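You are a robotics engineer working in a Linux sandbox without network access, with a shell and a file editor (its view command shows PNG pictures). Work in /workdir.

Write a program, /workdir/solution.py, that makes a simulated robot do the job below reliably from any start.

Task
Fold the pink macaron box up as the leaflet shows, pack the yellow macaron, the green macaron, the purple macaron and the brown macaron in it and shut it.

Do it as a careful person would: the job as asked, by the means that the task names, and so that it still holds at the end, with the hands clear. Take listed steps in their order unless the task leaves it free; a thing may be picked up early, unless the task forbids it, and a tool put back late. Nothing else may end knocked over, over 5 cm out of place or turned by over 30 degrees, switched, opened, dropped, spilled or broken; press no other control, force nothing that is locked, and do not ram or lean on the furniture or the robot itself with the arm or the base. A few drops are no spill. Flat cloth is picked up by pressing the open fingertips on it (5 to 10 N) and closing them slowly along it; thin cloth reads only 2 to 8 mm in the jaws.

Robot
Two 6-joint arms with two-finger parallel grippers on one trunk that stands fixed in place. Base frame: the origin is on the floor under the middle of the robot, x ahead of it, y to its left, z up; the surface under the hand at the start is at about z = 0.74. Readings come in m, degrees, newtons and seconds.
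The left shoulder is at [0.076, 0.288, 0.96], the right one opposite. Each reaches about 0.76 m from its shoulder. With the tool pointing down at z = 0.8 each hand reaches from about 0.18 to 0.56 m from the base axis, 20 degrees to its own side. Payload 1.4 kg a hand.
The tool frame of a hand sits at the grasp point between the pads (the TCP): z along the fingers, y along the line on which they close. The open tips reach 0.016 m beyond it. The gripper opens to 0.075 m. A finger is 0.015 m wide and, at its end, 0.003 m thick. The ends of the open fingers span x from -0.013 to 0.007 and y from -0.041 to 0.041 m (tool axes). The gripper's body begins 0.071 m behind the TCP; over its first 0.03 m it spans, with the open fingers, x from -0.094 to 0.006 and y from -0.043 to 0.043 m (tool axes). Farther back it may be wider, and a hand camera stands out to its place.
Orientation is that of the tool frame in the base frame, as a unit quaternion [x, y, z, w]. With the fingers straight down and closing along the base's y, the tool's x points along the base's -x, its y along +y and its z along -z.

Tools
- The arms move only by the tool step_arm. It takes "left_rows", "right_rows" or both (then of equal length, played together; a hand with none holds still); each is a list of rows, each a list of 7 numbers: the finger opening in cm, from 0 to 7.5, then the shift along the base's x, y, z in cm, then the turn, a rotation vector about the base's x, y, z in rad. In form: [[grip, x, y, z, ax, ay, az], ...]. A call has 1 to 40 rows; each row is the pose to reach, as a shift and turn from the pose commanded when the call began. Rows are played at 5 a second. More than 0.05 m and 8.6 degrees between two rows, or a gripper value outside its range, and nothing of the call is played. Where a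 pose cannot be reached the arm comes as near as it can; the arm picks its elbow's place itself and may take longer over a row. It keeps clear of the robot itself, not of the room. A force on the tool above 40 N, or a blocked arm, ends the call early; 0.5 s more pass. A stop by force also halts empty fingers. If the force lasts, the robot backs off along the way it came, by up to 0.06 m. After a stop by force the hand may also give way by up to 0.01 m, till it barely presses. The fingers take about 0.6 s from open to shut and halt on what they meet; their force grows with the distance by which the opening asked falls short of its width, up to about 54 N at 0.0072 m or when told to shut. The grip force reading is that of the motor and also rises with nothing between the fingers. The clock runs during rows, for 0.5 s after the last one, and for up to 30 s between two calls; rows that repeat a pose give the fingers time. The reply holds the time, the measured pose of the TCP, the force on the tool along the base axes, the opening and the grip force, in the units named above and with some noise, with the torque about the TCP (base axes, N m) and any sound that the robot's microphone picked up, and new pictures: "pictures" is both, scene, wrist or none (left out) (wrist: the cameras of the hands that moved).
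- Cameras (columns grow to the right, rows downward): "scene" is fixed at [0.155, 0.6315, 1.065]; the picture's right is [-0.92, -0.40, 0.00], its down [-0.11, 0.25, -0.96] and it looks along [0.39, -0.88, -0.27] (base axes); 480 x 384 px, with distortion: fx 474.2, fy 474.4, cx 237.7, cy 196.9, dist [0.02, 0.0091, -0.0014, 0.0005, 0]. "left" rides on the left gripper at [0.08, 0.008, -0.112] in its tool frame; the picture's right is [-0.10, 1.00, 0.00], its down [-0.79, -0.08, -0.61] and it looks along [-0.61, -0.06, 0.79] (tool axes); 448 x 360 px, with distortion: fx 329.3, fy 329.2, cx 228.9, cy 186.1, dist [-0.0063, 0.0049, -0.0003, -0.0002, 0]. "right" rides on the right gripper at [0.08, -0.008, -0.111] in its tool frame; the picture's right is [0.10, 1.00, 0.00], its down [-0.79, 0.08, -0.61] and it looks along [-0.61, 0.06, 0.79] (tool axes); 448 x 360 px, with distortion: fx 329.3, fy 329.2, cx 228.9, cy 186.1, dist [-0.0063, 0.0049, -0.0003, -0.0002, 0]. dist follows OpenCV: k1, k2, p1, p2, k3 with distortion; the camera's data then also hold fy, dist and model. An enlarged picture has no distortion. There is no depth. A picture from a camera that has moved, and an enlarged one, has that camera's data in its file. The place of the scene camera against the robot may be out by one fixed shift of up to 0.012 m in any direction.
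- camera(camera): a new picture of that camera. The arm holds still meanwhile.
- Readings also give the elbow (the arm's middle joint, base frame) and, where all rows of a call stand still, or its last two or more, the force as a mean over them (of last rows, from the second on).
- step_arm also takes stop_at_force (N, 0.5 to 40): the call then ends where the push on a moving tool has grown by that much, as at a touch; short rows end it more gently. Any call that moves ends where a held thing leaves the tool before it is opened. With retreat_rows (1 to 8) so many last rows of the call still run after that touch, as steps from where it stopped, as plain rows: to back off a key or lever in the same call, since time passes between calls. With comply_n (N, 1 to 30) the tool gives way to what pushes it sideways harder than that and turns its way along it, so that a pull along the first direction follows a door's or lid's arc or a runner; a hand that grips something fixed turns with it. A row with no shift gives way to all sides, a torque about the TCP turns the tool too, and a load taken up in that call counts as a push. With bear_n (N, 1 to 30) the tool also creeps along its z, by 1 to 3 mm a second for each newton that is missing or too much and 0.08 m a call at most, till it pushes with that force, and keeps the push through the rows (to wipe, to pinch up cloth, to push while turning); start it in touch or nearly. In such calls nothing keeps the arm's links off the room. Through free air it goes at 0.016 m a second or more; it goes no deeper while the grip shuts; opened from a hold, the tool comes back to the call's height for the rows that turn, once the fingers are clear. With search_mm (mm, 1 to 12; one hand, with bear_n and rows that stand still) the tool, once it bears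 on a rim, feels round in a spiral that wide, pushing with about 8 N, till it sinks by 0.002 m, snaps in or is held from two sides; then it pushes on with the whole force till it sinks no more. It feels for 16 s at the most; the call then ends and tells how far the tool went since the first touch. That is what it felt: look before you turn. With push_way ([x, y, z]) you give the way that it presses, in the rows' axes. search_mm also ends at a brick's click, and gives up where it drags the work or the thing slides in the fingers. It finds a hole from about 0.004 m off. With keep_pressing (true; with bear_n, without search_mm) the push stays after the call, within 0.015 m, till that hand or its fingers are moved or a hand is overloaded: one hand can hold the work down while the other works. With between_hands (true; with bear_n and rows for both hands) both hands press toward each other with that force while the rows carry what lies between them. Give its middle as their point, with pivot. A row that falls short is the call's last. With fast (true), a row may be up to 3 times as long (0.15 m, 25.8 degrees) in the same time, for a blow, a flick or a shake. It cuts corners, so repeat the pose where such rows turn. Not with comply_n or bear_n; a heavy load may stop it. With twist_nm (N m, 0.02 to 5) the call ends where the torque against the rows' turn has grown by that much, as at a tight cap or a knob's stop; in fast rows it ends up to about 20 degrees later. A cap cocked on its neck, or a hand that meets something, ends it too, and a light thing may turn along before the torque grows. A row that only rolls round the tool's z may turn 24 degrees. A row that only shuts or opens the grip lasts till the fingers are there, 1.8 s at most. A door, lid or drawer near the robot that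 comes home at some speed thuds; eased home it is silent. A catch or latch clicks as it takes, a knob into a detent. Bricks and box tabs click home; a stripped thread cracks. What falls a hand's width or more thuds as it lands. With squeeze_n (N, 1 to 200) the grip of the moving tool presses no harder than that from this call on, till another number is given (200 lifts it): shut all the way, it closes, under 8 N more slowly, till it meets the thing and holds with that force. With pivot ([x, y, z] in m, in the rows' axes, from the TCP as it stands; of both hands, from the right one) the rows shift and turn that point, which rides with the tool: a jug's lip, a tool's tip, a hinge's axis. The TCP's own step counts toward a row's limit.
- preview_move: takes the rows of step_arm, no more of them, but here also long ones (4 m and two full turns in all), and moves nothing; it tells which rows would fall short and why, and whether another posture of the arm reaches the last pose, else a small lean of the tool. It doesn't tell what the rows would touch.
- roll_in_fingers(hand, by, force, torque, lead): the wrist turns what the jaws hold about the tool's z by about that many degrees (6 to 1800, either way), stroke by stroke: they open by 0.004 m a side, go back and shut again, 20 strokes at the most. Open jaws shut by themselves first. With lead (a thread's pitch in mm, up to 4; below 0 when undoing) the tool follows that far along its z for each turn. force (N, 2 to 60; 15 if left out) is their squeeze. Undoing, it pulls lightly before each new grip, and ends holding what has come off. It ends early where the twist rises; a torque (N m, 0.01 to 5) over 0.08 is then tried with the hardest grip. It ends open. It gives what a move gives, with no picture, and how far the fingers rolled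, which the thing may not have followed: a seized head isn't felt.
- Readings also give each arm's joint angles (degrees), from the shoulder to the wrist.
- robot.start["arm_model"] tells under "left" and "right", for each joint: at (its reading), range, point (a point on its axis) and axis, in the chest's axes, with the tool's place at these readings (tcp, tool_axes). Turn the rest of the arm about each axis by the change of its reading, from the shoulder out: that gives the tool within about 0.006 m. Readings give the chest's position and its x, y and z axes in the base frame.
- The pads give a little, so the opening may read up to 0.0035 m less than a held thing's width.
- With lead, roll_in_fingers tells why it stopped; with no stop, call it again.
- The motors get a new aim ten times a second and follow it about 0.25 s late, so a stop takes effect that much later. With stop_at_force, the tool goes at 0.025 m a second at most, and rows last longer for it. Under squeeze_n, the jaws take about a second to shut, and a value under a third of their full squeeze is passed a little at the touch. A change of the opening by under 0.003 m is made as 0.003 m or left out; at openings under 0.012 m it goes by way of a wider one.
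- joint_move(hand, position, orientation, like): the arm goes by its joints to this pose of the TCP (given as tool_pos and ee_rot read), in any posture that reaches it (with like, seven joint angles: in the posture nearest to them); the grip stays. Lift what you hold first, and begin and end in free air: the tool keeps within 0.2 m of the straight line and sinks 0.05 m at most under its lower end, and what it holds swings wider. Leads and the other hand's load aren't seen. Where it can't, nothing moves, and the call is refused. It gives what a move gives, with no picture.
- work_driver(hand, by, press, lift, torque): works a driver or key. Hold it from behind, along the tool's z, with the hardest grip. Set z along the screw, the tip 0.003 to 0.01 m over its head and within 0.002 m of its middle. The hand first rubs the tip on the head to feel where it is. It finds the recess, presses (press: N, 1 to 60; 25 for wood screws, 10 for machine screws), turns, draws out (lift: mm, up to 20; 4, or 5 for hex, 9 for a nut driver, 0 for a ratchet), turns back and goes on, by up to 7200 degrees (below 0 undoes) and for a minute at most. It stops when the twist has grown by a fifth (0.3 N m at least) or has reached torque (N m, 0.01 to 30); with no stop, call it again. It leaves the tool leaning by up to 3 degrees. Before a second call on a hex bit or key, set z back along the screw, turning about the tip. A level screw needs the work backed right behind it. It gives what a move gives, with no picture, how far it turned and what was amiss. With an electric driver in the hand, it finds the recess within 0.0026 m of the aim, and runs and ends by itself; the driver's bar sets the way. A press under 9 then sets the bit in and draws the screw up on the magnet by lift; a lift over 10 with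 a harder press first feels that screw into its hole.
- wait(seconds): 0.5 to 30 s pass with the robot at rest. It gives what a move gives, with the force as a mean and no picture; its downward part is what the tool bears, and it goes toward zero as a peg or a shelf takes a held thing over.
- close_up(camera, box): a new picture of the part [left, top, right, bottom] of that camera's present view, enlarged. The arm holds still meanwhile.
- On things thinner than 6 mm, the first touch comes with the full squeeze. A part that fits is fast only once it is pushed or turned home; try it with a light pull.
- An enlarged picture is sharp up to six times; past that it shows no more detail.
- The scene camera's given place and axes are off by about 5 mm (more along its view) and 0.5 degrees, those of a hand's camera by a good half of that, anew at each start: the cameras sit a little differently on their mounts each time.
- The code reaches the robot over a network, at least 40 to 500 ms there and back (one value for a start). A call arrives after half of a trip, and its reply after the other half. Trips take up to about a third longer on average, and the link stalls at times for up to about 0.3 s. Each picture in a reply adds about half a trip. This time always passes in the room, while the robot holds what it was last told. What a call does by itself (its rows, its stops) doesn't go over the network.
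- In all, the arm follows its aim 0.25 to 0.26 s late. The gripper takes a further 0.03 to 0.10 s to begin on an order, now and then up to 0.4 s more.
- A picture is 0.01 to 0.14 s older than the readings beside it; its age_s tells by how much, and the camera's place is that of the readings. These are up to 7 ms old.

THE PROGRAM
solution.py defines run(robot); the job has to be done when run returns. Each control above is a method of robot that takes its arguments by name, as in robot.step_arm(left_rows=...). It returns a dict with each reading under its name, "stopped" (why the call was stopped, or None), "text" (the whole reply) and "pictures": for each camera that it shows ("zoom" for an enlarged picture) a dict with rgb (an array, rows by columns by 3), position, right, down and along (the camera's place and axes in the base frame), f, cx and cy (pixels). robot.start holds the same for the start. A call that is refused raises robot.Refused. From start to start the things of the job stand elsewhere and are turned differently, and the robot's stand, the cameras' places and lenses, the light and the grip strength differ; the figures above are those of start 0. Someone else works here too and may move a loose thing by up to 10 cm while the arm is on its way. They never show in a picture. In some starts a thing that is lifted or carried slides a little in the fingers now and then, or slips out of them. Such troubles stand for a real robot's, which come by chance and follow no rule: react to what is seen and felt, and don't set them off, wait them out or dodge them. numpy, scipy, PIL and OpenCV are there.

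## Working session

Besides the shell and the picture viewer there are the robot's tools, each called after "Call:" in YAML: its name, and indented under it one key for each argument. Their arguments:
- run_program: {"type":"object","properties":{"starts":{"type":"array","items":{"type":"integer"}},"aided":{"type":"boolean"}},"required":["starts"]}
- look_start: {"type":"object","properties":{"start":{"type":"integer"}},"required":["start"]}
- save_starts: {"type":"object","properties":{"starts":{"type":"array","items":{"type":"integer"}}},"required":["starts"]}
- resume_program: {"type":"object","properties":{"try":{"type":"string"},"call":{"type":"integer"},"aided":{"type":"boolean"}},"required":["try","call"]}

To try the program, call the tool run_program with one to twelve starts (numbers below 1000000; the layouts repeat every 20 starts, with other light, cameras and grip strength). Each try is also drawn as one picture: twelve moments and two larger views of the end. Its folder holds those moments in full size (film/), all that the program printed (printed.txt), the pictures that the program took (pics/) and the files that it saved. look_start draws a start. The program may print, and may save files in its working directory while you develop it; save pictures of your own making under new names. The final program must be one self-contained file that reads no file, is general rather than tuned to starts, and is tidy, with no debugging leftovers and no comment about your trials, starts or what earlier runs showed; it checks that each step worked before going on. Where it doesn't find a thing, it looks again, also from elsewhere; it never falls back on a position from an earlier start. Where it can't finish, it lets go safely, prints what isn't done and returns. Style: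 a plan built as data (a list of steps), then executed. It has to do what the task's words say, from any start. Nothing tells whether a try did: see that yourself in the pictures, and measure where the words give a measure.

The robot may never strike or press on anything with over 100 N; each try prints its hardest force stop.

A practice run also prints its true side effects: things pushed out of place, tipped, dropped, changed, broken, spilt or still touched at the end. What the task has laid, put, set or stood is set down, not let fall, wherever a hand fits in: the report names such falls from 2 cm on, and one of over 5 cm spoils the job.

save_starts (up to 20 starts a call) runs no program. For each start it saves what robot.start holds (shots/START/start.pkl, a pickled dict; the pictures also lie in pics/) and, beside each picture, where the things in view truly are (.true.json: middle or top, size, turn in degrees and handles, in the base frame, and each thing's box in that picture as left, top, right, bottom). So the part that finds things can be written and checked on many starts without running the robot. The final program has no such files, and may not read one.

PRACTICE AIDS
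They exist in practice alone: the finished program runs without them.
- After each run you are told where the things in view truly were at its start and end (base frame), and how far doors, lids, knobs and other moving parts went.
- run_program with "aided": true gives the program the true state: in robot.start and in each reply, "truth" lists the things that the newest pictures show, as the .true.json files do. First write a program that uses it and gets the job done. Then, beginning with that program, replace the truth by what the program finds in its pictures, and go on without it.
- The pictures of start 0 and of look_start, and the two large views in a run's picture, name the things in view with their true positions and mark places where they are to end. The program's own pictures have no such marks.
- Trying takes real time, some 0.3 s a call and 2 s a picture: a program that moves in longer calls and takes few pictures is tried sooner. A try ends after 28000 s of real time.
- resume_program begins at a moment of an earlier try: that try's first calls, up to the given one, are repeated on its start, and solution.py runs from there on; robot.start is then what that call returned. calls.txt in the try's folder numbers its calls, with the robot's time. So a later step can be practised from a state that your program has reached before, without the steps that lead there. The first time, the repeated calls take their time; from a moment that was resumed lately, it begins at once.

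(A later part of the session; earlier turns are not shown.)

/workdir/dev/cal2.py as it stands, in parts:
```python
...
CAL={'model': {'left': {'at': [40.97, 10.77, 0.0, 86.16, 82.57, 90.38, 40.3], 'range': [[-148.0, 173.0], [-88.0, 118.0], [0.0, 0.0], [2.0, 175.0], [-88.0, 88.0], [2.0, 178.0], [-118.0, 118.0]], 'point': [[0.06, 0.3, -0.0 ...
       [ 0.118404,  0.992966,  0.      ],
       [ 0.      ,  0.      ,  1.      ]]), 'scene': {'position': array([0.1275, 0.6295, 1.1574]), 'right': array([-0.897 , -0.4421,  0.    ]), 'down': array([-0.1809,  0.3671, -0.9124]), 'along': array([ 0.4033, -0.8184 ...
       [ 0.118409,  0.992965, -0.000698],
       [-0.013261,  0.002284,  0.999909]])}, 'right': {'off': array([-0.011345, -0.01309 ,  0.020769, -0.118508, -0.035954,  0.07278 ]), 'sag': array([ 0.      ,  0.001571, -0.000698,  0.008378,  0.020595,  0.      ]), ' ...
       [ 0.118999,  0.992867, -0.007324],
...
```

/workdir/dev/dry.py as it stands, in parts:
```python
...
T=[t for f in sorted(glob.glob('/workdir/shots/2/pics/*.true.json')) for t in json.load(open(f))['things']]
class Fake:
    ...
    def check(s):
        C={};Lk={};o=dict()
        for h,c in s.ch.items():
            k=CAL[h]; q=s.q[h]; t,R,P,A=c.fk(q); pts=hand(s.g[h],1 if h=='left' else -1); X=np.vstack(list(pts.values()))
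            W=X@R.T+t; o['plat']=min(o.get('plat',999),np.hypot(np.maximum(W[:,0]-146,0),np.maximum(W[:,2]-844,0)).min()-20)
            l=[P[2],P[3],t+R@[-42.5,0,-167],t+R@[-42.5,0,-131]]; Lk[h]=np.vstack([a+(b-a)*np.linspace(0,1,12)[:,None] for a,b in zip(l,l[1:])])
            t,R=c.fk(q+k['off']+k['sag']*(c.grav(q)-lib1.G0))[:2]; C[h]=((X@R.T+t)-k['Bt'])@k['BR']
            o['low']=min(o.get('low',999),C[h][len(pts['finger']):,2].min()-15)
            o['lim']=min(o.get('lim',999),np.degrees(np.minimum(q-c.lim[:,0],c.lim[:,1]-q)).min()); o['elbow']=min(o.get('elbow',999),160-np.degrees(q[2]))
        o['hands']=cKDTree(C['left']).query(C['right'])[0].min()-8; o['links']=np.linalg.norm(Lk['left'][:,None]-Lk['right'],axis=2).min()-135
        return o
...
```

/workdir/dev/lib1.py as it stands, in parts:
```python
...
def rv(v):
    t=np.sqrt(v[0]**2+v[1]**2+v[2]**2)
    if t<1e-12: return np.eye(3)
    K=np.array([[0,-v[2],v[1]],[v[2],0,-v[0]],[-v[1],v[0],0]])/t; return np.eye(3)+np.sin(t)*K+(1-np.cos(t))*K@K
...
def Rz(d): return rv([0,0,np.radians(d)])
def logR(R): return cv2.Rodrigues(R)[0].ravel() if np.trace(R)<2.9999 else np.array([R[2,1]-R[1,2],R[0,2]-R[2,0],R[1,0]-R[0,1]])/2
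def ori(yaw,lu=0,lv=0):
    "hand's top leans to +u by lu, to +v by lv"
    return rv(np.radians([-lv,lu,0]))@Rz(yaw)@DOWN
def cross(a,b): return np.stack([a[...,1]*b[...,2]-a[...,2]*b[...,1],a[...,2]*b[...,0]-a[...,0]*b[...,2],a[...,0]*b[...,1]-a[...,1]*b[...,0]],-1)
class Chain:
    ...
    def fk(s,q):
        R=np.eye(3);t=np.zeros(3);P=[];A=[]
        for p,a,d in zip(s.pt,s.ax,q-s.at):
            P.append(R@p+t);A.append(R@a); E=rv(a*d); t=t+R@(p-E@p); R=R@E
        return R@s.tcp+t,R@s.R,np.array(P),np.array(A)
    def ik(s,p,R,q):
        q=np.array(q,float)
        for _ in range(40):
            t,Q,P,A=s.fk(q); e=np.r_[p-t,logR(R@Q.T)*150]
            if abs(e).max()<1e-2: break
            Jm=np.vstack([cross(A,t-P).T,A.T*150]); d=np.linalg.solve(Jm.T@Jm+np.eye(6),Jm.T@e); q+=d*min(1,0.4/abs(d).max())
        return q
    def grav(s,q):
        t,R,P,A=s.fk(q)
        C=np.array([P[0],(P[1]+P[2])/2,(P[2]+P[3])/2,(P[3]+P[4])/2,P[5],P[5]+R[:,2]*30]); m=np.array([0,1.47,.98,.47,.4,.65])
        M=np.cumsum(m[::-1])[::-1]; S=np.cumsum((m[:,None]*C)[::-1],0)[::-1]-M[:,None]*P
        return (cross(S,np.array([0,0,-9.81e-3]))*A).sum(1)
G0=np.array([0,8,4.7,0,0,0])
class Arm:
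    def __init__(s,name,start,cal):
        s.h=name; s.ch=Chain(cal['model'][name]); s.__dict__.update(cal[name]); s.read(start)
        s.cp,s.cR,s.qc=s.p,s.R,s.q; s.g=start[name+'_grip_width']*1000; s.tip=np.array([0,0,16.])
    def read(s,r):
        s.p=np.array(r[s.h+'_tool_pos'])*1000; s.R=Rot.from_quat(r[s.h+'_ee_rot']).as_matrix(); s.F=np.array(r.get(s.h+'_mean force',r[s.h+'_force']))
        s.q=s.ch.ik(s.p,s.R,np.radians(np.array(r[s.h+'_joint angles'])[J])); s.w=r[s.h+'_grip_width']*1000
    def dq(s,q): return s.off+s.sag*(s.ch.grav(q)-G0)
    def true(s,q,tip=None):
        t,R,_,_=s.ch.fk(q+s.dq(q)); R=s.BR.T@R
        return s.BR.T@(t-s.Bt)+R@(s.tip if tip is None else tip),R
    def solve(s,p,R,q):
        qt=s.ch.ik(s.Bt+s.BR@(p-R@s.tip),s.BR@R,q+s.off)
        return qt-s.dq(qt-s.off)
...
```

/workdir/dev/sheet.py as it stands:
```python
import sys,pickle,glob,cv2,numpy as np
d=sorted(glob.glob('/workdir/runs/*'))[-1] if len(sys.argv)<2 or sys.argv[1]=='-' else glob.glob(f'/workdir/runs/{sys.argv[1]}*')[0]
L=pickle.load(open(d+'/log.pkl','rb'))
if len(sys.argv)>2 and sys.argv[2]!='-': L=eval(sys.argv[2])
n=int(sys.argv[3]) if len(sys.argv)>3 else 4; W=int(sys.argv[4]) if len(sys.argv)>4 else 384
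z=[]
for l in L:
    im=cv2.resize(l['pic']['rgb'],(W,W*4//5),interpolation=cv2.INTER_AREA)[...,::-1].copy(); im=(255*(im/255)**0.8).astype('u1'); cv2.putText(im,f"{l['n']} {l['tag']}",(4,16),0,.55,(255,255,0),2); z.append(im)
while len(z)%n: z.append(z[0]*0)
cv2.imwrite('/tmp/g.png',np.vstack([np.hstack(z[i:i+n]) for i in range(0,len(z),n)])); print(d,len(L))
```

View /tmp/g.png

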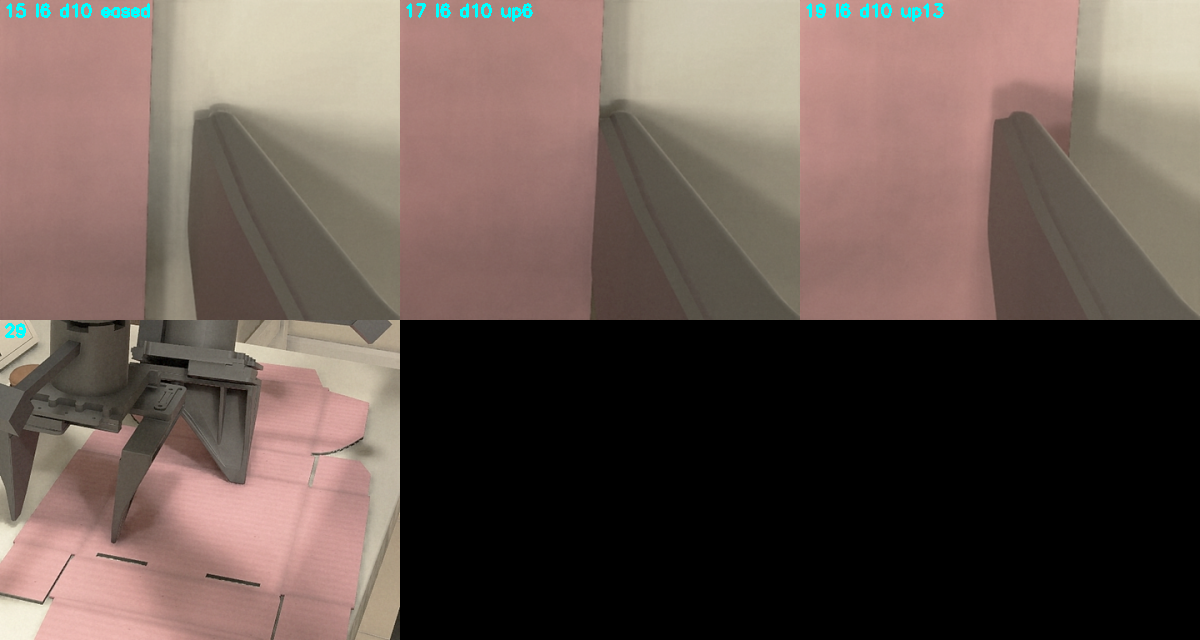

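```bash
cd /workdir/dev
python3 - <<'E'
s=open('lib1.py').read()
head=s[:s.index('class Arm:')]
open('lib2.py','w').write(head+'''
SERVO=1/np.array([350,350,300,25,22,12.]); PLAY=np.radians([.08,.28,.16,.46,.43,.55])
class Arm:
    def __init__(s,name,start,cal):
        s.h=name; s.ch=Chain(cal['model'][name]); s.__dict__.update(cal[name]); s.read(start)
        s.g=start[name+'_grip_width']*1000; s.tip=np.array([0,0,16.]); s.reset(s.q); s.frame=(np.zeros(3),np.eye(3))
    def reset(s,q): s.qd=s.qc=q; s.sgn=np.zeros(6); s.f=np.zeros(3)
    def read(s,r):
        s.p=np.array(r[s.h+'_tool_pos'])*1000; s.R=Rot.from_quat(r[s.h+'_ee_rot']).as_matrix(); s.F=np.array(r.get(s.h+'_mean force',r[s.h+'_force'])); s.M=np.array(r[s.h+'_moment'])
        s.q=s.ch.ik(s.p,s.R,np.radians(np.array(r[s.h+'_joint angles'])[J])); s.w=r[s.h+'_grip_width']*1000
    def dq(s,q): return s.off+s.sag*(s.ch.grav(q)-G0)
    def base(s): return s.Bt+s.BR@s.frame[0],s.BR@s.frame[1]
    def true(s,q,tip=None):
        Bt,BR=s.base(); t,R,_,_=s.ch.fk(q+s.dq(q)); R=BR.T@R
        return BR.T@(t-Bt)+R@(s.tip if tip is None else tip),R
    def solve(s,p,R,q):
        Bt,BR=s.base(); qt=s.ch.ik(Bt+BR@(p-R@s.tip),BR@R,q+s.off)
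        return qt-s.dq(qt-s.off)
    def give(s,q,f):
        t,R,P,A=s.ch.fk(q); return (SERVO+abs(s.sag))*(cross(A,t+R@s.tip-P)@(s.base()[1]@f))/1000
    def load(s):
        t,R,P,A=s.ch.fk(s.q); return -(cross(A[1],t-P[1])@s.F/1000+A[1]@s.M)
class Short(Exception): pass
class Bot:
    def __init__(s,robot,cal):
        s.robot=robot; s.r=robot.start; s.log=[]; s.n=0; s.truth={}; s.note(s.r); s.scene=cal['scene']; s.cal=cal
        s.L=Arm('left',s.r,cal); s.R=Arm('right',s.r,cal); s.arms={'L':s.L,'R':s.R}; s.frame=(np.zeros(3),np.eye(3))
    def note(s,r):
        s.fresh={}
        for t in r.get('truth') or []: k=t['name'].replace('pink macaron box','').strip() or 'box'; s.truth[k]=s.fresh[k]=t
    def call(s,name,**kw):
        r=getattr(s.robot,name)(**kw); s.n+=1
        if 'left_tool_pos' in r:
            s.r=r; s.L.read(r); s.R.read(r)
        s.note(r)
        ex=[l for l in r['text'].split('\\n') if l and not l.startswith(('t:','left_','right_','chest','left joints','right joints','stops so far'))]
        if ex and name not in('camera','close_up'): print('   !',s.n,' | '.join(ex)[:260])
        return r
    def plan(s,a,pts,step,ang):
        lim=None;out=[];q=a.qd;(p,R),g,f,sg=a.true(q),a.g,a.f,a.sgn
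        for w in pts:
            w=list(w)+[None]*3
            P=p if w[0] is None else np.array(w[0],float); Q=R if w[1] is None else w[1]; G=g if w[2] is None else w[2]; F=np.zeros(3) if w[3] is None else np.array(w[3],float); d=logR(Q@R.T)
            n=max(1,int(np.ceil(max(np.linalg.norm(P-p)/step,np.degrees(np.linalg.norm(d))/ang,np.linalg.norm(F-f)/4)-1e-2)))
            for i in range(1,n+1):
                k=i/n; qn=a.solve(p+(P-p)*k,rv(d*k)@R,q); sg=np.clip(sg+(qn-q)/np.radians(.04),-1,1); q=qn; fk=f+(F-f)*k
                out.append(dict(qd=q,sgn=sg,f=fk,g=g+(G-g)*k,qc=q+PLAY*sg+a.give(q,fk)))
                if (q<a.ch.lim[:,0]).any() or (q>a.ch.lim[:,1]).any(): lim=q
            p,R,g,f=P,Q,G,F
        if lim is not None: print('LIMIT',a.h,np.degrees(lim))
        return out
    def go(s,step=25,ang=7,hold=1,**kw):
        paths={s.arms[h]:s.plan(s.arms[h],kw.pop(h),step,ang) for h in 'LR' if h in kw}
        n=max(len(v) for v in paths.values())+hold
        for v in paths.values(): v+=[v[-1]]*(n-len(v))
        for i in range(0,n,40):
            args={}
            for a,v in paths.items():
                cp,cR=a.ch.fk(a.qc)[:2]; T=[a.ch.fk(x['qc'])[:2] for x in v[i:i+40]]
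                args[a.h+'_rows']=[[float(np.clip(x['g'],0,75))/10,*((p-cp)/10).tolist(),*logR(R@cR.T).tolist()] for (p,R),x in zip(T,v[i:i+40])]
            r=s.call('step_arm',**args,**kw)
            for a,v in paths.items():
                a.__dict__.update(v[i:i+40][-1])
                if r['stopped'] or 'short' in r['text']: a.reset(a.q)
            if 'short' in r['text']: raise Short
            if r['stopped']: break
        return r
    def jump(s,h,p,R):
        a=s.arms[h]; q=a.solve(np.array(p,float),R,a.q); t,Q=a.ch.fk(q)[:2]
        s.call('joint_move',hand=a.h,position=(t/1000).tolist(),orientation=Rot.from_matrix(Q).as_quat().tolist(),like=np.insert(np.degrees(q),2,0).tolist())
        a.reset(q)
    def at(s,h): a=s.arms[h]; return a.true(a.q)[0]
    def cmd(s,h): a=s.arms[h]; return a.true(a.qd)[0]
    def say(s,h,tag=''):
        for k in h:
            a=s.arms[k]; print(s.n,tag,k,'at',s.at(k),'off',s.at(k)-s.cmd(k),'load %.1f w %.1f'%(a.load(),a.w))
    def keep(s,cam,pic,tag):
        s.log.append(dict(tag=tag,n=s.n,cam=cam,pic=pic,q={a.h:a.q for a in s.arms.values()},read={k:v for k,v in s.r.items() if k not in('pictures','text')},truth=dict(s.truth))); return pic
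    def snap(s,cam,tag=''): return s.keep(cam,s.call('camera',camera=cam)['pictures'][cam],tag)
    def see(s,P=(0,0,30),size=300,tag=''):
        c=s.scene; d=(s.cal['Bt']+s.cal['BR']@(s.frame[0]+s.frame[1]@np.array(P,float)))/1000-c['position']; z=d@c['along']; u=c['cx']+c['f']*(d@c['right'])/z; v=c['cy']+c['f']*(d@c['down'])/z
        W,H=480,384; w=min(W,size/1000*c['f']/z); hh=w*H/W
        u=np.clip(u,w/2,W-w/2); v=np.clip(v,hh/2,H-hh/2)
        s.keep('zoom',s.call('close_up',camera='scene',box=[int(x) for x in(u-w/2,v-hh/2,u+w/2,v+hh/2)])['pictures']['zoom'],tag)
        s.angles(tag)
    def pose(s):
        M={'box':(0,0),'back wall':(0,-76.5),'front wall':(0,76.5),'left side':(71.5,0),'right side':(-71.5,0)}
        k=[n for n in M if n in s.fresh]
        if len(k)<3: return None
        X=np.array([M[n] for n in k],float); Y=np.array([(s.cal['BR'].T@(np.array(s.fresh[n].get('pivot',s.fresh[n]['centre']))*1000-s.cal['Bt']))[:2] for n in k])
        x,y=X-X.mean(0),Y-Y.mean(0); R=Rz(np.degrees(np.arctan2((x[:,0]*y[:,1]-x[:,1]*y[:,0]).sum(),(x*y).sum())))
        return np.r_[Y.mean(0)-R[:2,:2]@X.mean(0),0],R
    def locate(s):
        s.call('camera',camera='scene'); s.frame=s.L.frame=s.R.frame=s.pose() or s.frame
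    def angles(s,tag=''):
        p=s.pose(); o='' if p is None else 'box %.0f %.0f %.1f'%(*(s.frame[1].T@(p[0]-s.frame[0]))[:2],np.degrees(logR(p[1]@s.frame[1].T)[2]))
        print('  ',s.n,tag,o,'tilt',s.truth['box']['tilt'],' '.join(''.join(w[0] for w in k.split())+('=' if k in s.fresh else '~')+'%.0f'%t['now'] for k,t in s.truth.items() if 'now' in t and abs(t['now'])>0.6))
    def save(s): pickle.dump(s.log,open('log.pkl','wb'))
def run(robot):
    b=Bot(robot,CAL)
    try: main(b)
    except Short: print('SHORT'); b.say('LR'); b.see()
    finally: b.save()
def touch(b,h,start,step=1.2):
    p=np.array(start,float); a=b.arms[h]; b.go(**{h:[(p+[0,0,2],)]},step=6); b.go(**{h:[(p,)]},step=1); zs=[b.at(h)[2]]; T=[a.load()]
    for i in range(10):
        p=p-[0,0,step]; b.go(**{h:[(p,)]},step=1,hold=2); zs.append(b.at(h)[2]); T.append(a.load())
        if T[-1]>1.5: break
    print('touch',h,np.array(zs),np.array(T),'cmd',p[2].round(1)); return zs[-1]
def hold(b,h,uv,R,z=3,f=14):
    b.arms[h].tip=np.array([0,0,16.]); b.go(**{h:[((*uv,z+25),R,0)]}); z0=touch(b,h,(*uv,z+6))
    b.go(**{h:[((*uv,z0),R,0,(0,0,-f))]}); b.say(h,'hold')
def letgo(b,h,up=30):
    p=b.cmd(h); b.go(**{h:[(p,),(p+[0,0,3],),(p+[0,0,up],)]},step=12)
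def tipshot(b,a,tag,w=70):
    c=np.array([80,8 if a.h=='left' else -8,-112.]); s=1 if a.h=='left' else -1
    Rc=np.array([[-.1*s,1,0],[-.79,-.08*s,-.61],[-.61,-.06*s,.79]]); d=Rc@(a.tip-c); u,v=229+329*d[0]/d[2],186+329*d[1]/d[2]
    b.keep('zoom',b.call('close_up',camera=a.h,box=[int(x) for x in(u-w/2,v-w*.4,u+w/2,v+w*.4)])['pictures']['zoom'],tag)
''')
E
sed -i 's/min()-135/min()-142/' dry.py
cat > e8.py <<'E'
def meet(b,h,edge,n,push=3.5):
    "bring the pad against an edge lying on the table; n points into the card"
    edge=np.array([*edge,0.]); n=np.array([*n,0.]); a=b.arms[h]
    z0=touch(b,h,edge-6*n+[0,0,6]); zc=z0+.7; log=[]
    for d,f in((-6,0),(-3,0),(0,0),(1,push*.5),(1,push)):
        for k in range(3):
            b.go(**{h:[(edge+d*n+[0,0,zc],None,None,f*n)]},step=1.5); e=b.at(h)[2]-z0-.7; log.append('%.1f/%.1f'%((b.at(h)-edge)@n,e+.7)); zc-=.7*e
            if abs(e)<.7: break
    print('meet',' '.join(log))
    b.go(**{h:[(edge+n+[0,0,zc-2.2],None,None,push*n)]},step=1,hold=2); b.say(h,'seated')
    return z0,zc
def trial(b,lean,side,push,V=52,s=1):
    a=b.L; O=ori(-90,s*lean,side); a.tip=np.array([7 if side>3 else 0,s*37.5,16]); tag=f'l{lean} s{side} p{push}'; print(tag)
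    b.locate(); b.go(L=[((s*126,V,25),O,75)])
    z0,zc=meet(b,'L',(s*119.5,V),(-s,0),push); tipshot(b,a,tag+' seated')
    def arc(t): t=np.radians(t); return ((s*(71.5+47*np.cos(t)),V,z0+48*np.sin(t)),O,75,(-s*push*np.cos(t),0,-push*np.sin(t)))
    b.go(L=[arc(0),arc(5)],step=1.5); b.say('L','5'); tipshot(b,a,tag+' 5'); b.angles()
    b.go(L=[arc(10),arc(15)],step=1.5); b.say('L','15'); tipshot(b,a,tag+' 15'); b.angles()
    b.go(L=[((s*130,V,z0+13),)],step=5)
def main(b):
    b.jump('L',(60,120,150),ori(-90)); b.jump('R',(0,-130,150),ori(0))
    hold(b,'R',(-18,-60),ori(0,0,-35)); b.see()
    for lean,side,push in((6,0,3.5),(0,0,3.5),(3,20,3.5),(3,0,2)): trial(b,lean,side,push)
E
cat > mk <<'E'
#!/bin/bash
cd /workdir/dev; cat cal2.py lib2.py "$@" > ../solution.py; OMP_NUM_THREADS=1 python3 dry.py 2>&1 | tail -${N:-12}
E
chmod +x mk; ./mk e8.py
```

```text
calls 147
```

Call:
run_program:
  starts: [2]
  aided: true

```text
start 2: the program ran to its end; ended at 125 s after 99 calls; force stops 0; side effects: mac box is still touched; picture: runs/016_start2/film.png
truly, at the start (base frame, m): pink macaron box middle [0.332, -0.008, 0.741], turned -173.0 degrees; macaron middle [0.535, 0.101, 0.757], turned 91.0 degrees; pink macaron box inside top [0.332, -0.009, 0.743], turned -173.0 degrees; macaron middle [0.537, 0.021, 0.757], turned 131.0 degrees; macaron middle [0.538, -0.059, 0.757], turned 171.0 degrees; macaron middle [0.54, -0.139, 0.757], turned -149.0 degrees; pink macaron box back wall middle [0.343, -0.108, 0.741], turned to -0.0 degrees (shut 90.0, open 0.0); pink macaron box right back ear middle [0.249, -0.118, 0.741], turned to 0.0 degrees (shut 90.0, open 0.0); pink macaron box lid middle [0.355, -0.203, 0.741], turned to 0.0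 degrees (shut 90.0, open 0.0); pink macaron box right lid wing middle [0.27, -0.216, 0.741], turned to 0.0 degrees (shut 90.0, open 0.0); pink macaron box right side middle [0.237, -0.019, 0.741], turned to -0.0 degrees (shut 90.0, open 0.0); pink macaron box left back ear middle [0.438, -0.096, 0.741], turned to 0.0 degrees (shut 90.0, open 0.0); pink macaron box left lid wing middle [0.44, -0.196, 0.741], turned to 0.0 degrees (shut 90.0, open 0.0); pink macaron box right front ear middle [0.225, 0.083, 0.741], turned to -0.0 degrees (shut 90.0, open 0.0); pink macaron box left side middle [0.427, 0.003, 0.741], turned to -0.0 degrees (shut 90.0, open 0.0); pink macaron box front wall middle [0.32, 0.092, 0.741], turned to -0.0 degrees (shut 90.0, open 0.0)
truly, at the end (base frame, m): pink macaron box middle [0.33, -0.005, 0.741], turned -172.0 degrees; macaron middle [0.535, 0.101, 0.757], turned 91.0 degrees; pink macaron box inside top [0.33, -0.007, 0.743], turned -172.0 degrees; macaron middle [0.537, 0.021, 0.757], turned 131.0 degrees; macaron middle [0.538, -0.059, 0.757], turned 171.0 degrees; pink macaron box back wall middle [0.343, -0.105, 0.741], turned to 0.1 degrees (shut 90.0, open 0.0); pink macaron box left front ear middle [0.411, 0.109, 0.742], turned to -0.0 degrees (shut 90.0, open 0.0); pink macaron box left side middle [0.425, 0.007, 0.742], turned to 1.4 degrees (shut 90.0, open 0.0); pink macaron box right back ear middle [0.248, -0.117, 0.742], turned to 0.1 degrees (shut 90.0, open 0.0); pink macaron box right side middle [0.235, -0.018, 0.742], turned to 0.1 degrees (shut 90.0, open 0.0); pink macaron box front wall middle [0.317, 0.095, 0.742], turned to -0.0 degrees (shut 90.0, open 0.0); pink macaron box left back ear middle [0.438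, -0.092, 0.742], turned to 0.1 degrees (shut 90.0, open 0.0); pink macaron box wall top middle [0.313, 0.122, 0.742], turned to -0.0 degrees (shut 90.0, open 0.0); pink macaron box lid middle [0.356, -0.2, 0.742], turned to -0.1 degrees (shut 90.0, open 0.0); pink macaron box inner wall middle [0.309, 0.149, 0.742], turned to -0.0 degrees (shut 90.0, open 0.0); long plate middle [0.537, -0.019, 0.743], turned -89.0 degrees
truly, parts that move: pink macaron box back wall turns from 90 (shut) to 0 (open) degrees: -0 at the start, -0 to 0.1 on the way, 0.1 at the end; pink macaron box right back ear turns from 90 (shut) to 0 (open) degrees: 0 at the start, 0 to 0.1 on the way, 0.1 at the end; pink macaron box lid turns from 90 (shut) to 0 (open) degrees: 0 at the start, -0.1 to 0 on the way, -0.1 at the end; pink macaron box right lid wing turns from 90 (shut) to 0 (open) degrees: 0 at the start, 0 to 0 on the way, 0 at the end; pink macaron box right side turns from 90 (shut) to 0 (open) degrees: -0 at the start, -0 to 0.1 on the way, 0.1 at the end; pink macaron box left back ear turns from 90 (shut) to 0 (open) degrees: 0 at the start, 0 to 0.1 on the way, 0.1 at the end; pink macaron box left lid wing turns from 90 (shut) to 0 (open) degrees: 0 at the start, 0 to 0 on the way, 0 at the end; pink macaron box right front ear turns from 90 (shut) to 0 (open) degrees: -0 at the start, -0 to -0 on the way, -0 at the end
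touch R [7.9 6.3 5.  4.4 3.7 3.4 3.1] [-0.   0.1  0.5  0.6  0.9  0.6  1.5] cmd 1.8
12 hold R at [-19.5 -59.9   1.2] off [-1.5  0.1 -1.9] load 4.2 w 0.0
   13  box 0 2 -0.4 tilt 0 
l6 s0 p3.5
touch L [5.2 4.6 2.6 2.3 1.9] [ 0.3  0.7 -0.1  0.7  3.4] cmd 1.2
meet -5.2/1.6 -6.4/0.2 -5.7/1.0 -4.4/1.3 -2.4/1.0 0.8/0.4
28 seated L at [118.5  50.1   1. ] off [-0.  -1.9  1.6] load 5.5 w 75.0
30 5 L at [116.   49.4   4.1] off [-2.4 -2.6 -1.9] load -0.6 w 75.0
   31  box -1 0 0.4 tilt 0 
32 15 L at [103.2  54.2  11.8] off [-13.7   2.2  -2.5] load 0.9 w 75.0
   33  box -1 0 0.4 tilt 0 ls=1
l0 s0 p3.5
touch L [5.1 5.1] [-0.3  1.9] cmd 4.8
meet -5.4/1.2 -4.6/1.4 -4.2/0.4 -3.6/1.7 -3.6/0.7 -2.6/1.2 -1.2/0.8
47 seated L at [120.3  51.9   5.1] off [ 1.8 -0.1  3.3] load 4.5 w 74.5
49 5 L at [107.2  56.4   7. ] off [-11.1   4.4  -2.4] load -0.5 w 75.0
   50  box -0 0 0.2 tilt 0 
51 15 L at [106.1  56.   15.2] off [-10.8   4.   -2.3] load 0.3 w 75.0
   52  box -0 0 0.2 tilt 0 
l3 s20 p3.5
touch L [5.2 3.3 3.3 2.  1.7] [-0.1 -0.1  0.6  0.8  1.6] cmd 1.2
meet -4.8/1.5 -6.3/0.7 -5.9/1.1 -3.1/1.0 -1.1/0.9 1.7/0.3
68 seated L at [117.7  51.9   0.7] off [-0.8 -0.1  1.5] load 2.9 w 75.0
70 5 L at [115.9  52.6   4.4] off [-2.4  0.6 -1.5] load 0.4 w 75.0
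   71  box -1 1 0.6 tilt 0 ls=2
72 15 L at [103.   56.5  10.5] off [-13.9   4.5  -3.7] load -0.3 w 75.0
   73  box -1 1 0.6 tilt 0 ls=1
l3 s0 p2
touch L [5.5 4.5 3.4 2.3 1.9 1.6 1.4] [-0.8  0.5 -0.4  0.2  1.2  1.3  2.8] cmd -1.2
meet -5.9/2.0 -6.4/0.5 -5.2/1.4 -4.4/2.0 -4.2/0.8 -3.6/1.7 -3.3/0.7 -3.0/0.6
93 seated L at [122.6  51.6   1.7] off [ 4.1 -0.4  4.6] load 3.6 w 74.7
95 5 L at [116.9  51.8   4.4] off [-1.4 -0.2 -1.2] load -0.8 w 75.0
   96  box 0 0 0.0 tilt 0 ls=2
97 15 L at [109.3  55.4  12. ] off [-7.6  3.4 -1.8] load -0.5 w 75.0
   98  box 0 0 0.0 tilt 0 ls=1
```

```bash
cd /workdir/dev && cat $(ls -d ../runs/* | tail -1)/printed.txt | head -14; python3 sheet.py - 'L[1:]' 6 280
```

```text
touch R [7.9 6.3 5.  4.4 3.7 3.4 3.1] [-0.   0.1  0.5  0.6  0.9  0.6  1.5] cmd 1.8
12 hold R at [-19.5 -59.9   1.2] off [-1.5  0.1 -1.9] load 4.2 w 0.0
   13  box 0 2 -0.4 tilt 0 
l6 s0 p3.5
touch L [5.2 4.6 2.6 2.3 1.9] [ 0.3  0.7 -0.1  0.7  3.4] cmd 1.2
meet -5.2/1.6 -6.4/0.2 -5.7/1.0 -4.4/1.3 -2.4/1.0 0.8/0.4
28 seated L at [118.5  50.1   1. ] off [-0.  -1.9  1.6] load 5.5 w 75.0
30 5 L at [116.   49.4   4.1] off [-2.4 -2.6 -1.9] load -0.6 w 75.0
   31  box -1 0 0.4 tilt 0 
32 15 L at [103.2  54.2  11.8] off [-13.7   2.2  -2.5] load 0.9 w 75.0
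   33  box -1 0 0.4 tilt 0 ls=1
l0 s0 p3.5
touch L [5.1 5.1] [-0.3  1.9] cmd 4.8
meet -5.4/1.2 -4.6/1.4 -4.2/0.4 -3.6/1.7 -3.6/0.7 -2.6/1.2 -1.2/0.8
/workdir/runs/016_start2 12
```

View /tmp/g.png

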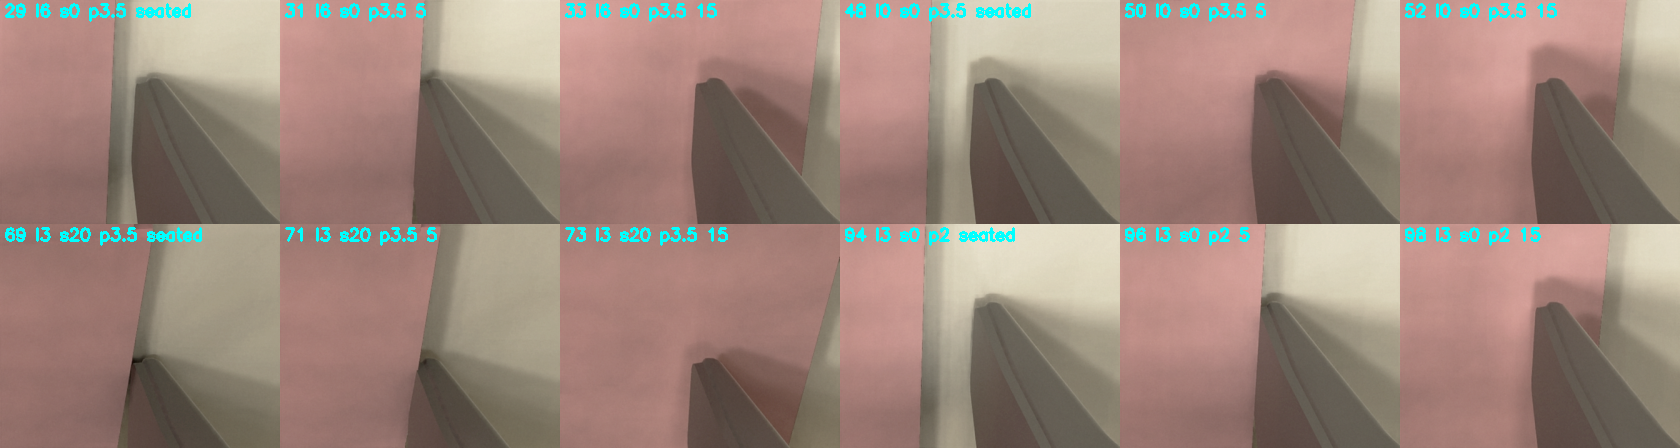

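```bash
cd /workdir/dev && cat > e8.py <<'E'
def meet(b,h,edge,n,push=3.5,hov=2.0):
    edge=np.array([*edge,0.]); n=np.array([*n,0.]); a=b.arms[h]
    z0=touch(b,h,edge-5*n+[0,0,7]); zc=z0+hov; log=[]
    for d,f in((-5,0),(-2,0),(1,0),(1,push*.5),(1,push)):
        for k in range(3):
            b.go(**{h:[(edge+d*n+[0,0,zc],None,None,f*n)]},step=1.5); e=b.at(h)[2]-z0-hov; log.append('%.1f/%.1f'%((b.at(h)-edge)@n,e+hov)); zc-=.6*e
            if abs(e)<.7: break
    print('meet',' '.join(log)); tipshot(b,a,'met',40)
    b.go(**{h:[(edge+n+[0,0,zc-3],None,None,push*n)]},step=1,hold=2); b.say(h,'seated')
    return z0,zc
def trial(b,lean,side,push,V=52,s=1):
    a=b.L; O=ori(-90,s*lean,side); a.tip=np.array([7 if side>3 else 0,s*37.5,16]); tag=f'l{lean} s{side} p{push}'; print(tag)
    b.locate(); b.go(L=[((s*126,V,25),O,75)])
    z0,zc=meet(b,'L',(s*119.5,V),(-s,0),push); tipshot(b,a,tag,40)
    def arc(t): t=np.radians(t); return ((s*(71.5+47*np.cos(t)),V,z0+48*np.sin(t)),O,75,(-s*push*np.cos(t),0,-push*np.sin(t)))
    o=[]
    for t in(2,4,6,8,10,13,16,20):
        b.go(L=[arc(t)],step=1); tipshot(b,a,str(t),40); o.append('%.1f,%.1f>%.1f'%(b.at('L')[0],b.at('L')[2]-z0,48*np.sin(np.radians(b.truth['left side']['now']))))
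    print('  '.join(o)); b.angles()
    b.go(L=[((s*130,V,z0+17),)],step=5)
def main(b):
    b.jump('L',(60,120,150),ori(-90)); b.jump('R',(0,-130,150),ori(0))
    hold(b,'R',(-18,-60),ori(0,0,-35),f=16)
    for lean,side,push in((8,0,3),(8,0,6),(8,20,3)): trial(b,lean,side,push)
E
./mk e8.py
```

```text
calls 159
```

Call:
run_program:
  starts: [2]
  aided: true

```text
start 2: the program ran to its end; ended at 126 s after 114 calls; force stops 0; side effects: mac box is still touched; picture: runs/017_start2/film.png
truly, at the start (base frame, m): pink macaron box middle [0.332, -0.008, 0.741], turned -173.0 degrees; macaron middle [0.535, 0.101, 0.757], turned 91.0 degrees; pink macaron box inside top [0.332, -0.009, 0.743], turned -173.0 degrees; macaron middle [0.537, 0.021, 0.757], turned 131.0 degrees; macaron middle [0.538, -0.059, 0.757], turned 171.0 degrees; macaron middle [0.54, -0.139, 0.757], turned -149.0 degrees; pink macaron box back wall middle [0.343, -0.108, 0.741], turned to -0.0 degrees (shut 90.0, open 0.0); pink macaron box right back ear middle [0.249, -0.118, 0.741], turned to 0.0 degrees (shut 90.0, open 0.0); pink macaron box lid middle [0.355, -0.203, 0.741], turned to 0.0 degrees (shut 90.0, open 0.0); pink macaron box right lid wing middle [0.27, -0.216, 0.741], turned to 0.0 degrees (shut 90.0, open 0.0); pink macaron box right side middle [0.237, -0.019, 0.741], turned to -0.0 degrees (shut 90.0, open 0.0); pink macaron box left back ear middle [0.438, -0.096, 0.741], turned to 0.0 degrees (shut 90.0, open 0.0); pink macaron box left lid wing middle [0.44, -0.196, 0.741], turned to 0.0 degrees (shut 90.0, open 0.0); pink macaron box right front ear middle [0.225, 0.083, 0.741], turned to -0.0 degrees (shut 90.0, open 0.0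); pink macaron box left side middle [0.427, 0.003, 0.741], turned to -0.0 degrees (shut 90.0, open 0.0); pink macaron box front wall middle [0.32, 0.092, 0.741], turned to -0.0 degrees (shut 90.0, open 0.0)
truly, at the end (base frame, m): pink macaron box middle [0.326, -0.004, 0.741], turned -171.0 degrees; macaron middle [0.535, 0.101, 0.757], turned 91.0 degrees; pink macaron box inside top [0.326, -0.006, 0.743], turned -171.0 degrees; macaron middle [0.537, 0.021, 0.757], turned 131.0 degrees; macaron middle [0.538, -0.059, 0.757], turned 171.0 degrees; pink macaron box back wall middle [0.342, -0.104, 0.741], turned to 0.1 degrees (shut 90.0, open 0.0); pink macaron box left side middle [0.42, 0.011, 0.742], turned to 1.1 degrees (shut 90.0, open 0.0); pink macaron box left front ear middle [0.403, 0.112, 0.742], turned to -0.0 degrees (shut 90.0, open 0.0); pink macaron box right back ear middle [0.248, -0.119, 0.742], turned to 0.3 degrees (shut 90.0, open 0.0); pink macaron box right side middle [0.231, -0.02, 0.742], turned to 0.1 degrees (shut 90.0, open 0.0); pink macaron box front wall middle [0.309, 0.095, 0.742], turned to -0.0 degrees (shut 90.0, open 0.0); pink macaron box left back ear middle [0.436, -0.088, 0.742], turned to 0.1 degrees (shut 90.0, open 0.0); pink macaron box wall top middle [0.305, 0.122, 0.742], turned to -0.0 degrees (shut 90.0, open 0.0); pink macaron box lid middle [0.358, -0.198, 0.742], turned to -0.1 degrees (shut 90.0, open 0.0); pink macaron box inner wall middle [0.3, 0.149, 0.742], turned to -0.0 degrees (shut 90.0, open 0.0); pink macaron box right lid wing middle [0.274, -0.215, 0.742], turned to 0.0 degrees (shut 90.0, open 0.0)
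truly, parts that move: pink macaron box back wall turns from 90 (shut) to 0 (open) degrees: -0 at the start, -0 to 0.1 on the way, 0.1 at the end; pink macaron box right back ear turns from 90 (shut) to 0 (open) degrees: 0 at the start, 0 to 0.3 on the way, 0.3 at the end; pink macaron box lid turns from 90 (shut) to 0 (open) degrees: 0 at the start, -0.1 to 0 on the way, -0.1 at the end; pink macaron box right lid wing turns from 90 (shut) to 0 (open) degrees: 0 at the start, 0 to 0 on the way, 0 at the end; pink macaron box right side turns from 90 (shut) to 0 (open) degrees: -0 at the start, -0 to 0.1 on the way, 0.1 at the end; pink macaron box left back ear turns from 90 (shut) to 0 (open) degrees: 0 at the start, 0 to 0.1 on the way, 0.1 at the end; pink macaron box left lid wing turns from 90 (shut) to 0 (open) degrees: 0 at the start, 0 to 0 on the way, 0 at the end; pink macaron box right front ear turns from 90 (shut) to 0 (open) degrees: -0 at the start, -0 to -0 on the way, -0 at the end
touch R [8.4 6.6 5.2 5.2 3.6 3.3 3. ] [0.4 0.5 0.5 0.  0.6 1.  1.8] cmd 1.8
12 hold R at [-20.1 -59.5   1. ] off [-2.1  0.5 -2.1] load 5.6 w 0.0
l8 s0 p3
touch L [5.9 5.1 3.9 3.7 2.2 2. ] [-0.2  0.6 -0.1  0.5  1.3  2.9] cmd 1.0
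meet -4.2/1.9 -3.3/1.6 -0.1/1.6 2.3/1.9 3.0/2.6
28 seated L at [116.3  51.    1.6] off [-2.2 -1.   0.4] load 1.9 w 75.0
116.7,1.9>1.0  116.4,2.8>1.4  116.4,3.2>1.8  110.1,5.3>0.6  107.5,5.9>0.6  106.8,7.8>0.6  105.0,9.7>0.6  103.7,13.0>0.6
   45  box -0 1 0.4 tilt 0 ls=1
l8 s0 p6
touch L [6.4 6.  3.5 2.4 2.2 1.9] [-0.6  0.4  0.6  1.   0.8  1.8] cmd 1.0
meet -4.5/2.2 -3.1/1.6 -1.1/1.6 2.8/1.5 5.4/1.7
62 seated L at [113.5  52.9   1.6] off [-5.   0.9 -0. ] load 1.8 w 75.0
113.8,1.3>0.5  113.5,2.9>2.0  113.1,3.5>2.3  112.8,4.6>3.2  112.3,5.1>3.5  110.5,6.6>5.1  109.9,8.3>6.6  93.8,12.1>0.1
   79  box -5 1 2.4 tilt 0 
l8 s20 p3
touch L [5.6 4.  3.8 3.  2.2] [-0.2  0.5  0.4  0.5  1.7] cmd 2.2
meet -4.9/1.8 -1.8/1.2 -1.1/1.6 0.9/1.7 1.8/1.9 2.6/1.8
96 seated L at [116.9  52.6   1.7] off [-1.6  0.6 -0.7] load 1.6 w 75.0
116.2,1.1>0.9  116.3,2.2>1.3  116.1,3.6>2.5  116.0,4.3>2.8  106.6,6.5>0.9  106.0,7.8>0.9  104.7,11.1>0.9  103.7,12.6>0.9
   113  box -0 0 0.2 tilt 0 ls=1
```

```bash
cd /workdir/dev && python3 sheet.py - - 10 180
```

```text
/workdir/runs/017_start2 30
```

View /tmp/g.png

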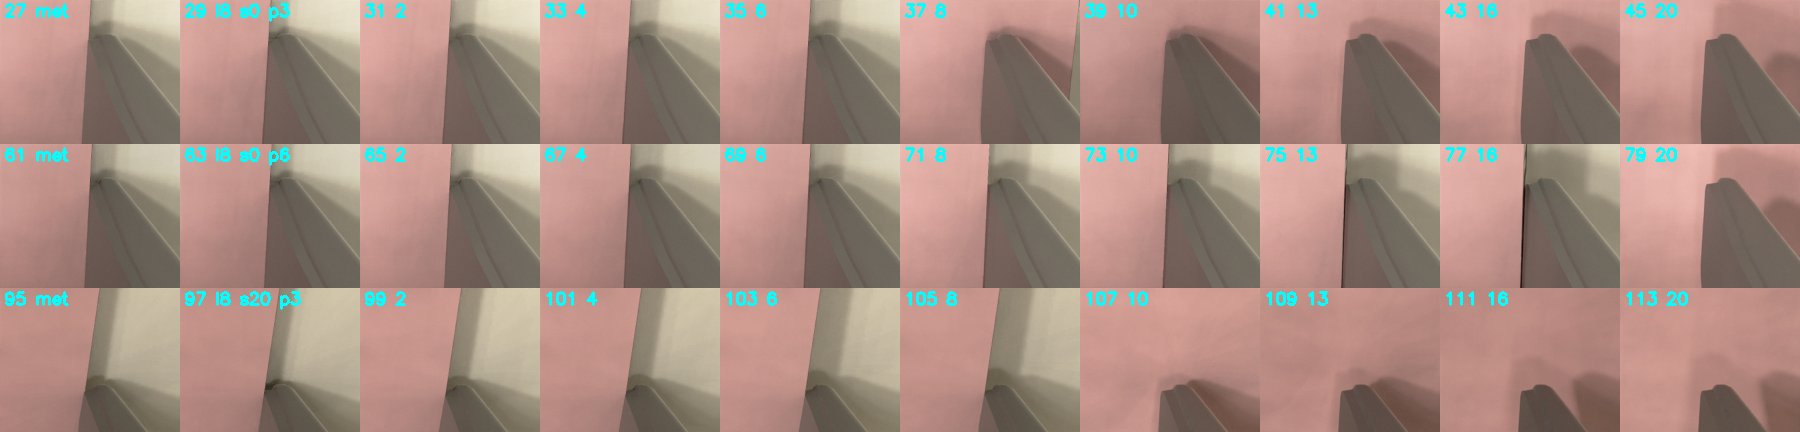

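```bash
cd /workdir/dev && python3 - <<'E'
s=open('e8.py').read()
s=s[:s.index('def trial')].replace("; tipshot(b,a,'met',40)","")
open('ops.py','w').write(s)
E
cat > e9.py <<'E'
def main(b):
    s=1;V=28;push=10
    b.jump('L',(60,120,150),ori(-90)); b.jump('R',(0,-130,150),ori(0))
    hold(b,'R',(-12,-18),ori(0,0,-35),f=24); b.locate(); H=b.cmd('R')
    a=b.L; O=ori(-90,s*6,28); a.tip=np.array([7,s*37.5,16])
    b.go(L=[((s*126,V+20,60),O,75),((s*126,V,25),)])
    z0,zc=meet(b,'L',(s*119.5,V),(-s,0),3); b.see()
    def arc(t,r=47,f=push): t=np.radians(t); return ((s*(71.5+r*np.cos(t)),V,z0+r*np.sin(t)),O,75,(-s*f*np.cos(t),0,-f*np.sin(t)))
    b.go(L=[arc(0)],R=[(H,None,None,(s*push*.6,0,-24))]); b.say('LR')
    for t in(5,10,15,20,25,30,40):
        b.go(L=[arc(t)],step=1.5); tipshot(b,a,str(t),40); b.say('L'); b.angles()
    b.see()
    b.go(L=[arc(40,47,0),arc(40,60,0)],R=[(H,None,None,(0,0,-24))],step=3); b.see(tag='rel')
    b.go(L=[((s*130,V,8),)],step=8)
    for u,z in((112,10),(100,20),(90,28),(75,34),(60,32),(48,24),(40,14)):
        b.go(L=[((s*u,V,z),)],step=3); b.say('L'); print(np.degrees(a.qc-a.q-PLAY*a.sgn).round(2).tolist()); b.see((70,V,20),200)
    b.go(L=[((s*60,V,45),),((s*110,V,60),)],step=6); b.see(tag='rel')
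E
./mk ops.py e9.py
```

```text
call 64 {'low': 4}
call 66 {'low': 4}
call 67 {'low': 4}
call 69 {'low': 4}
call 71 {'low': 4}
call 73 {'low': 4}
call 75 {'low': 4}
call 77 {'low': 4}
call 79 {'low': 4}
call 81 {'low': 4}
calls 82
```

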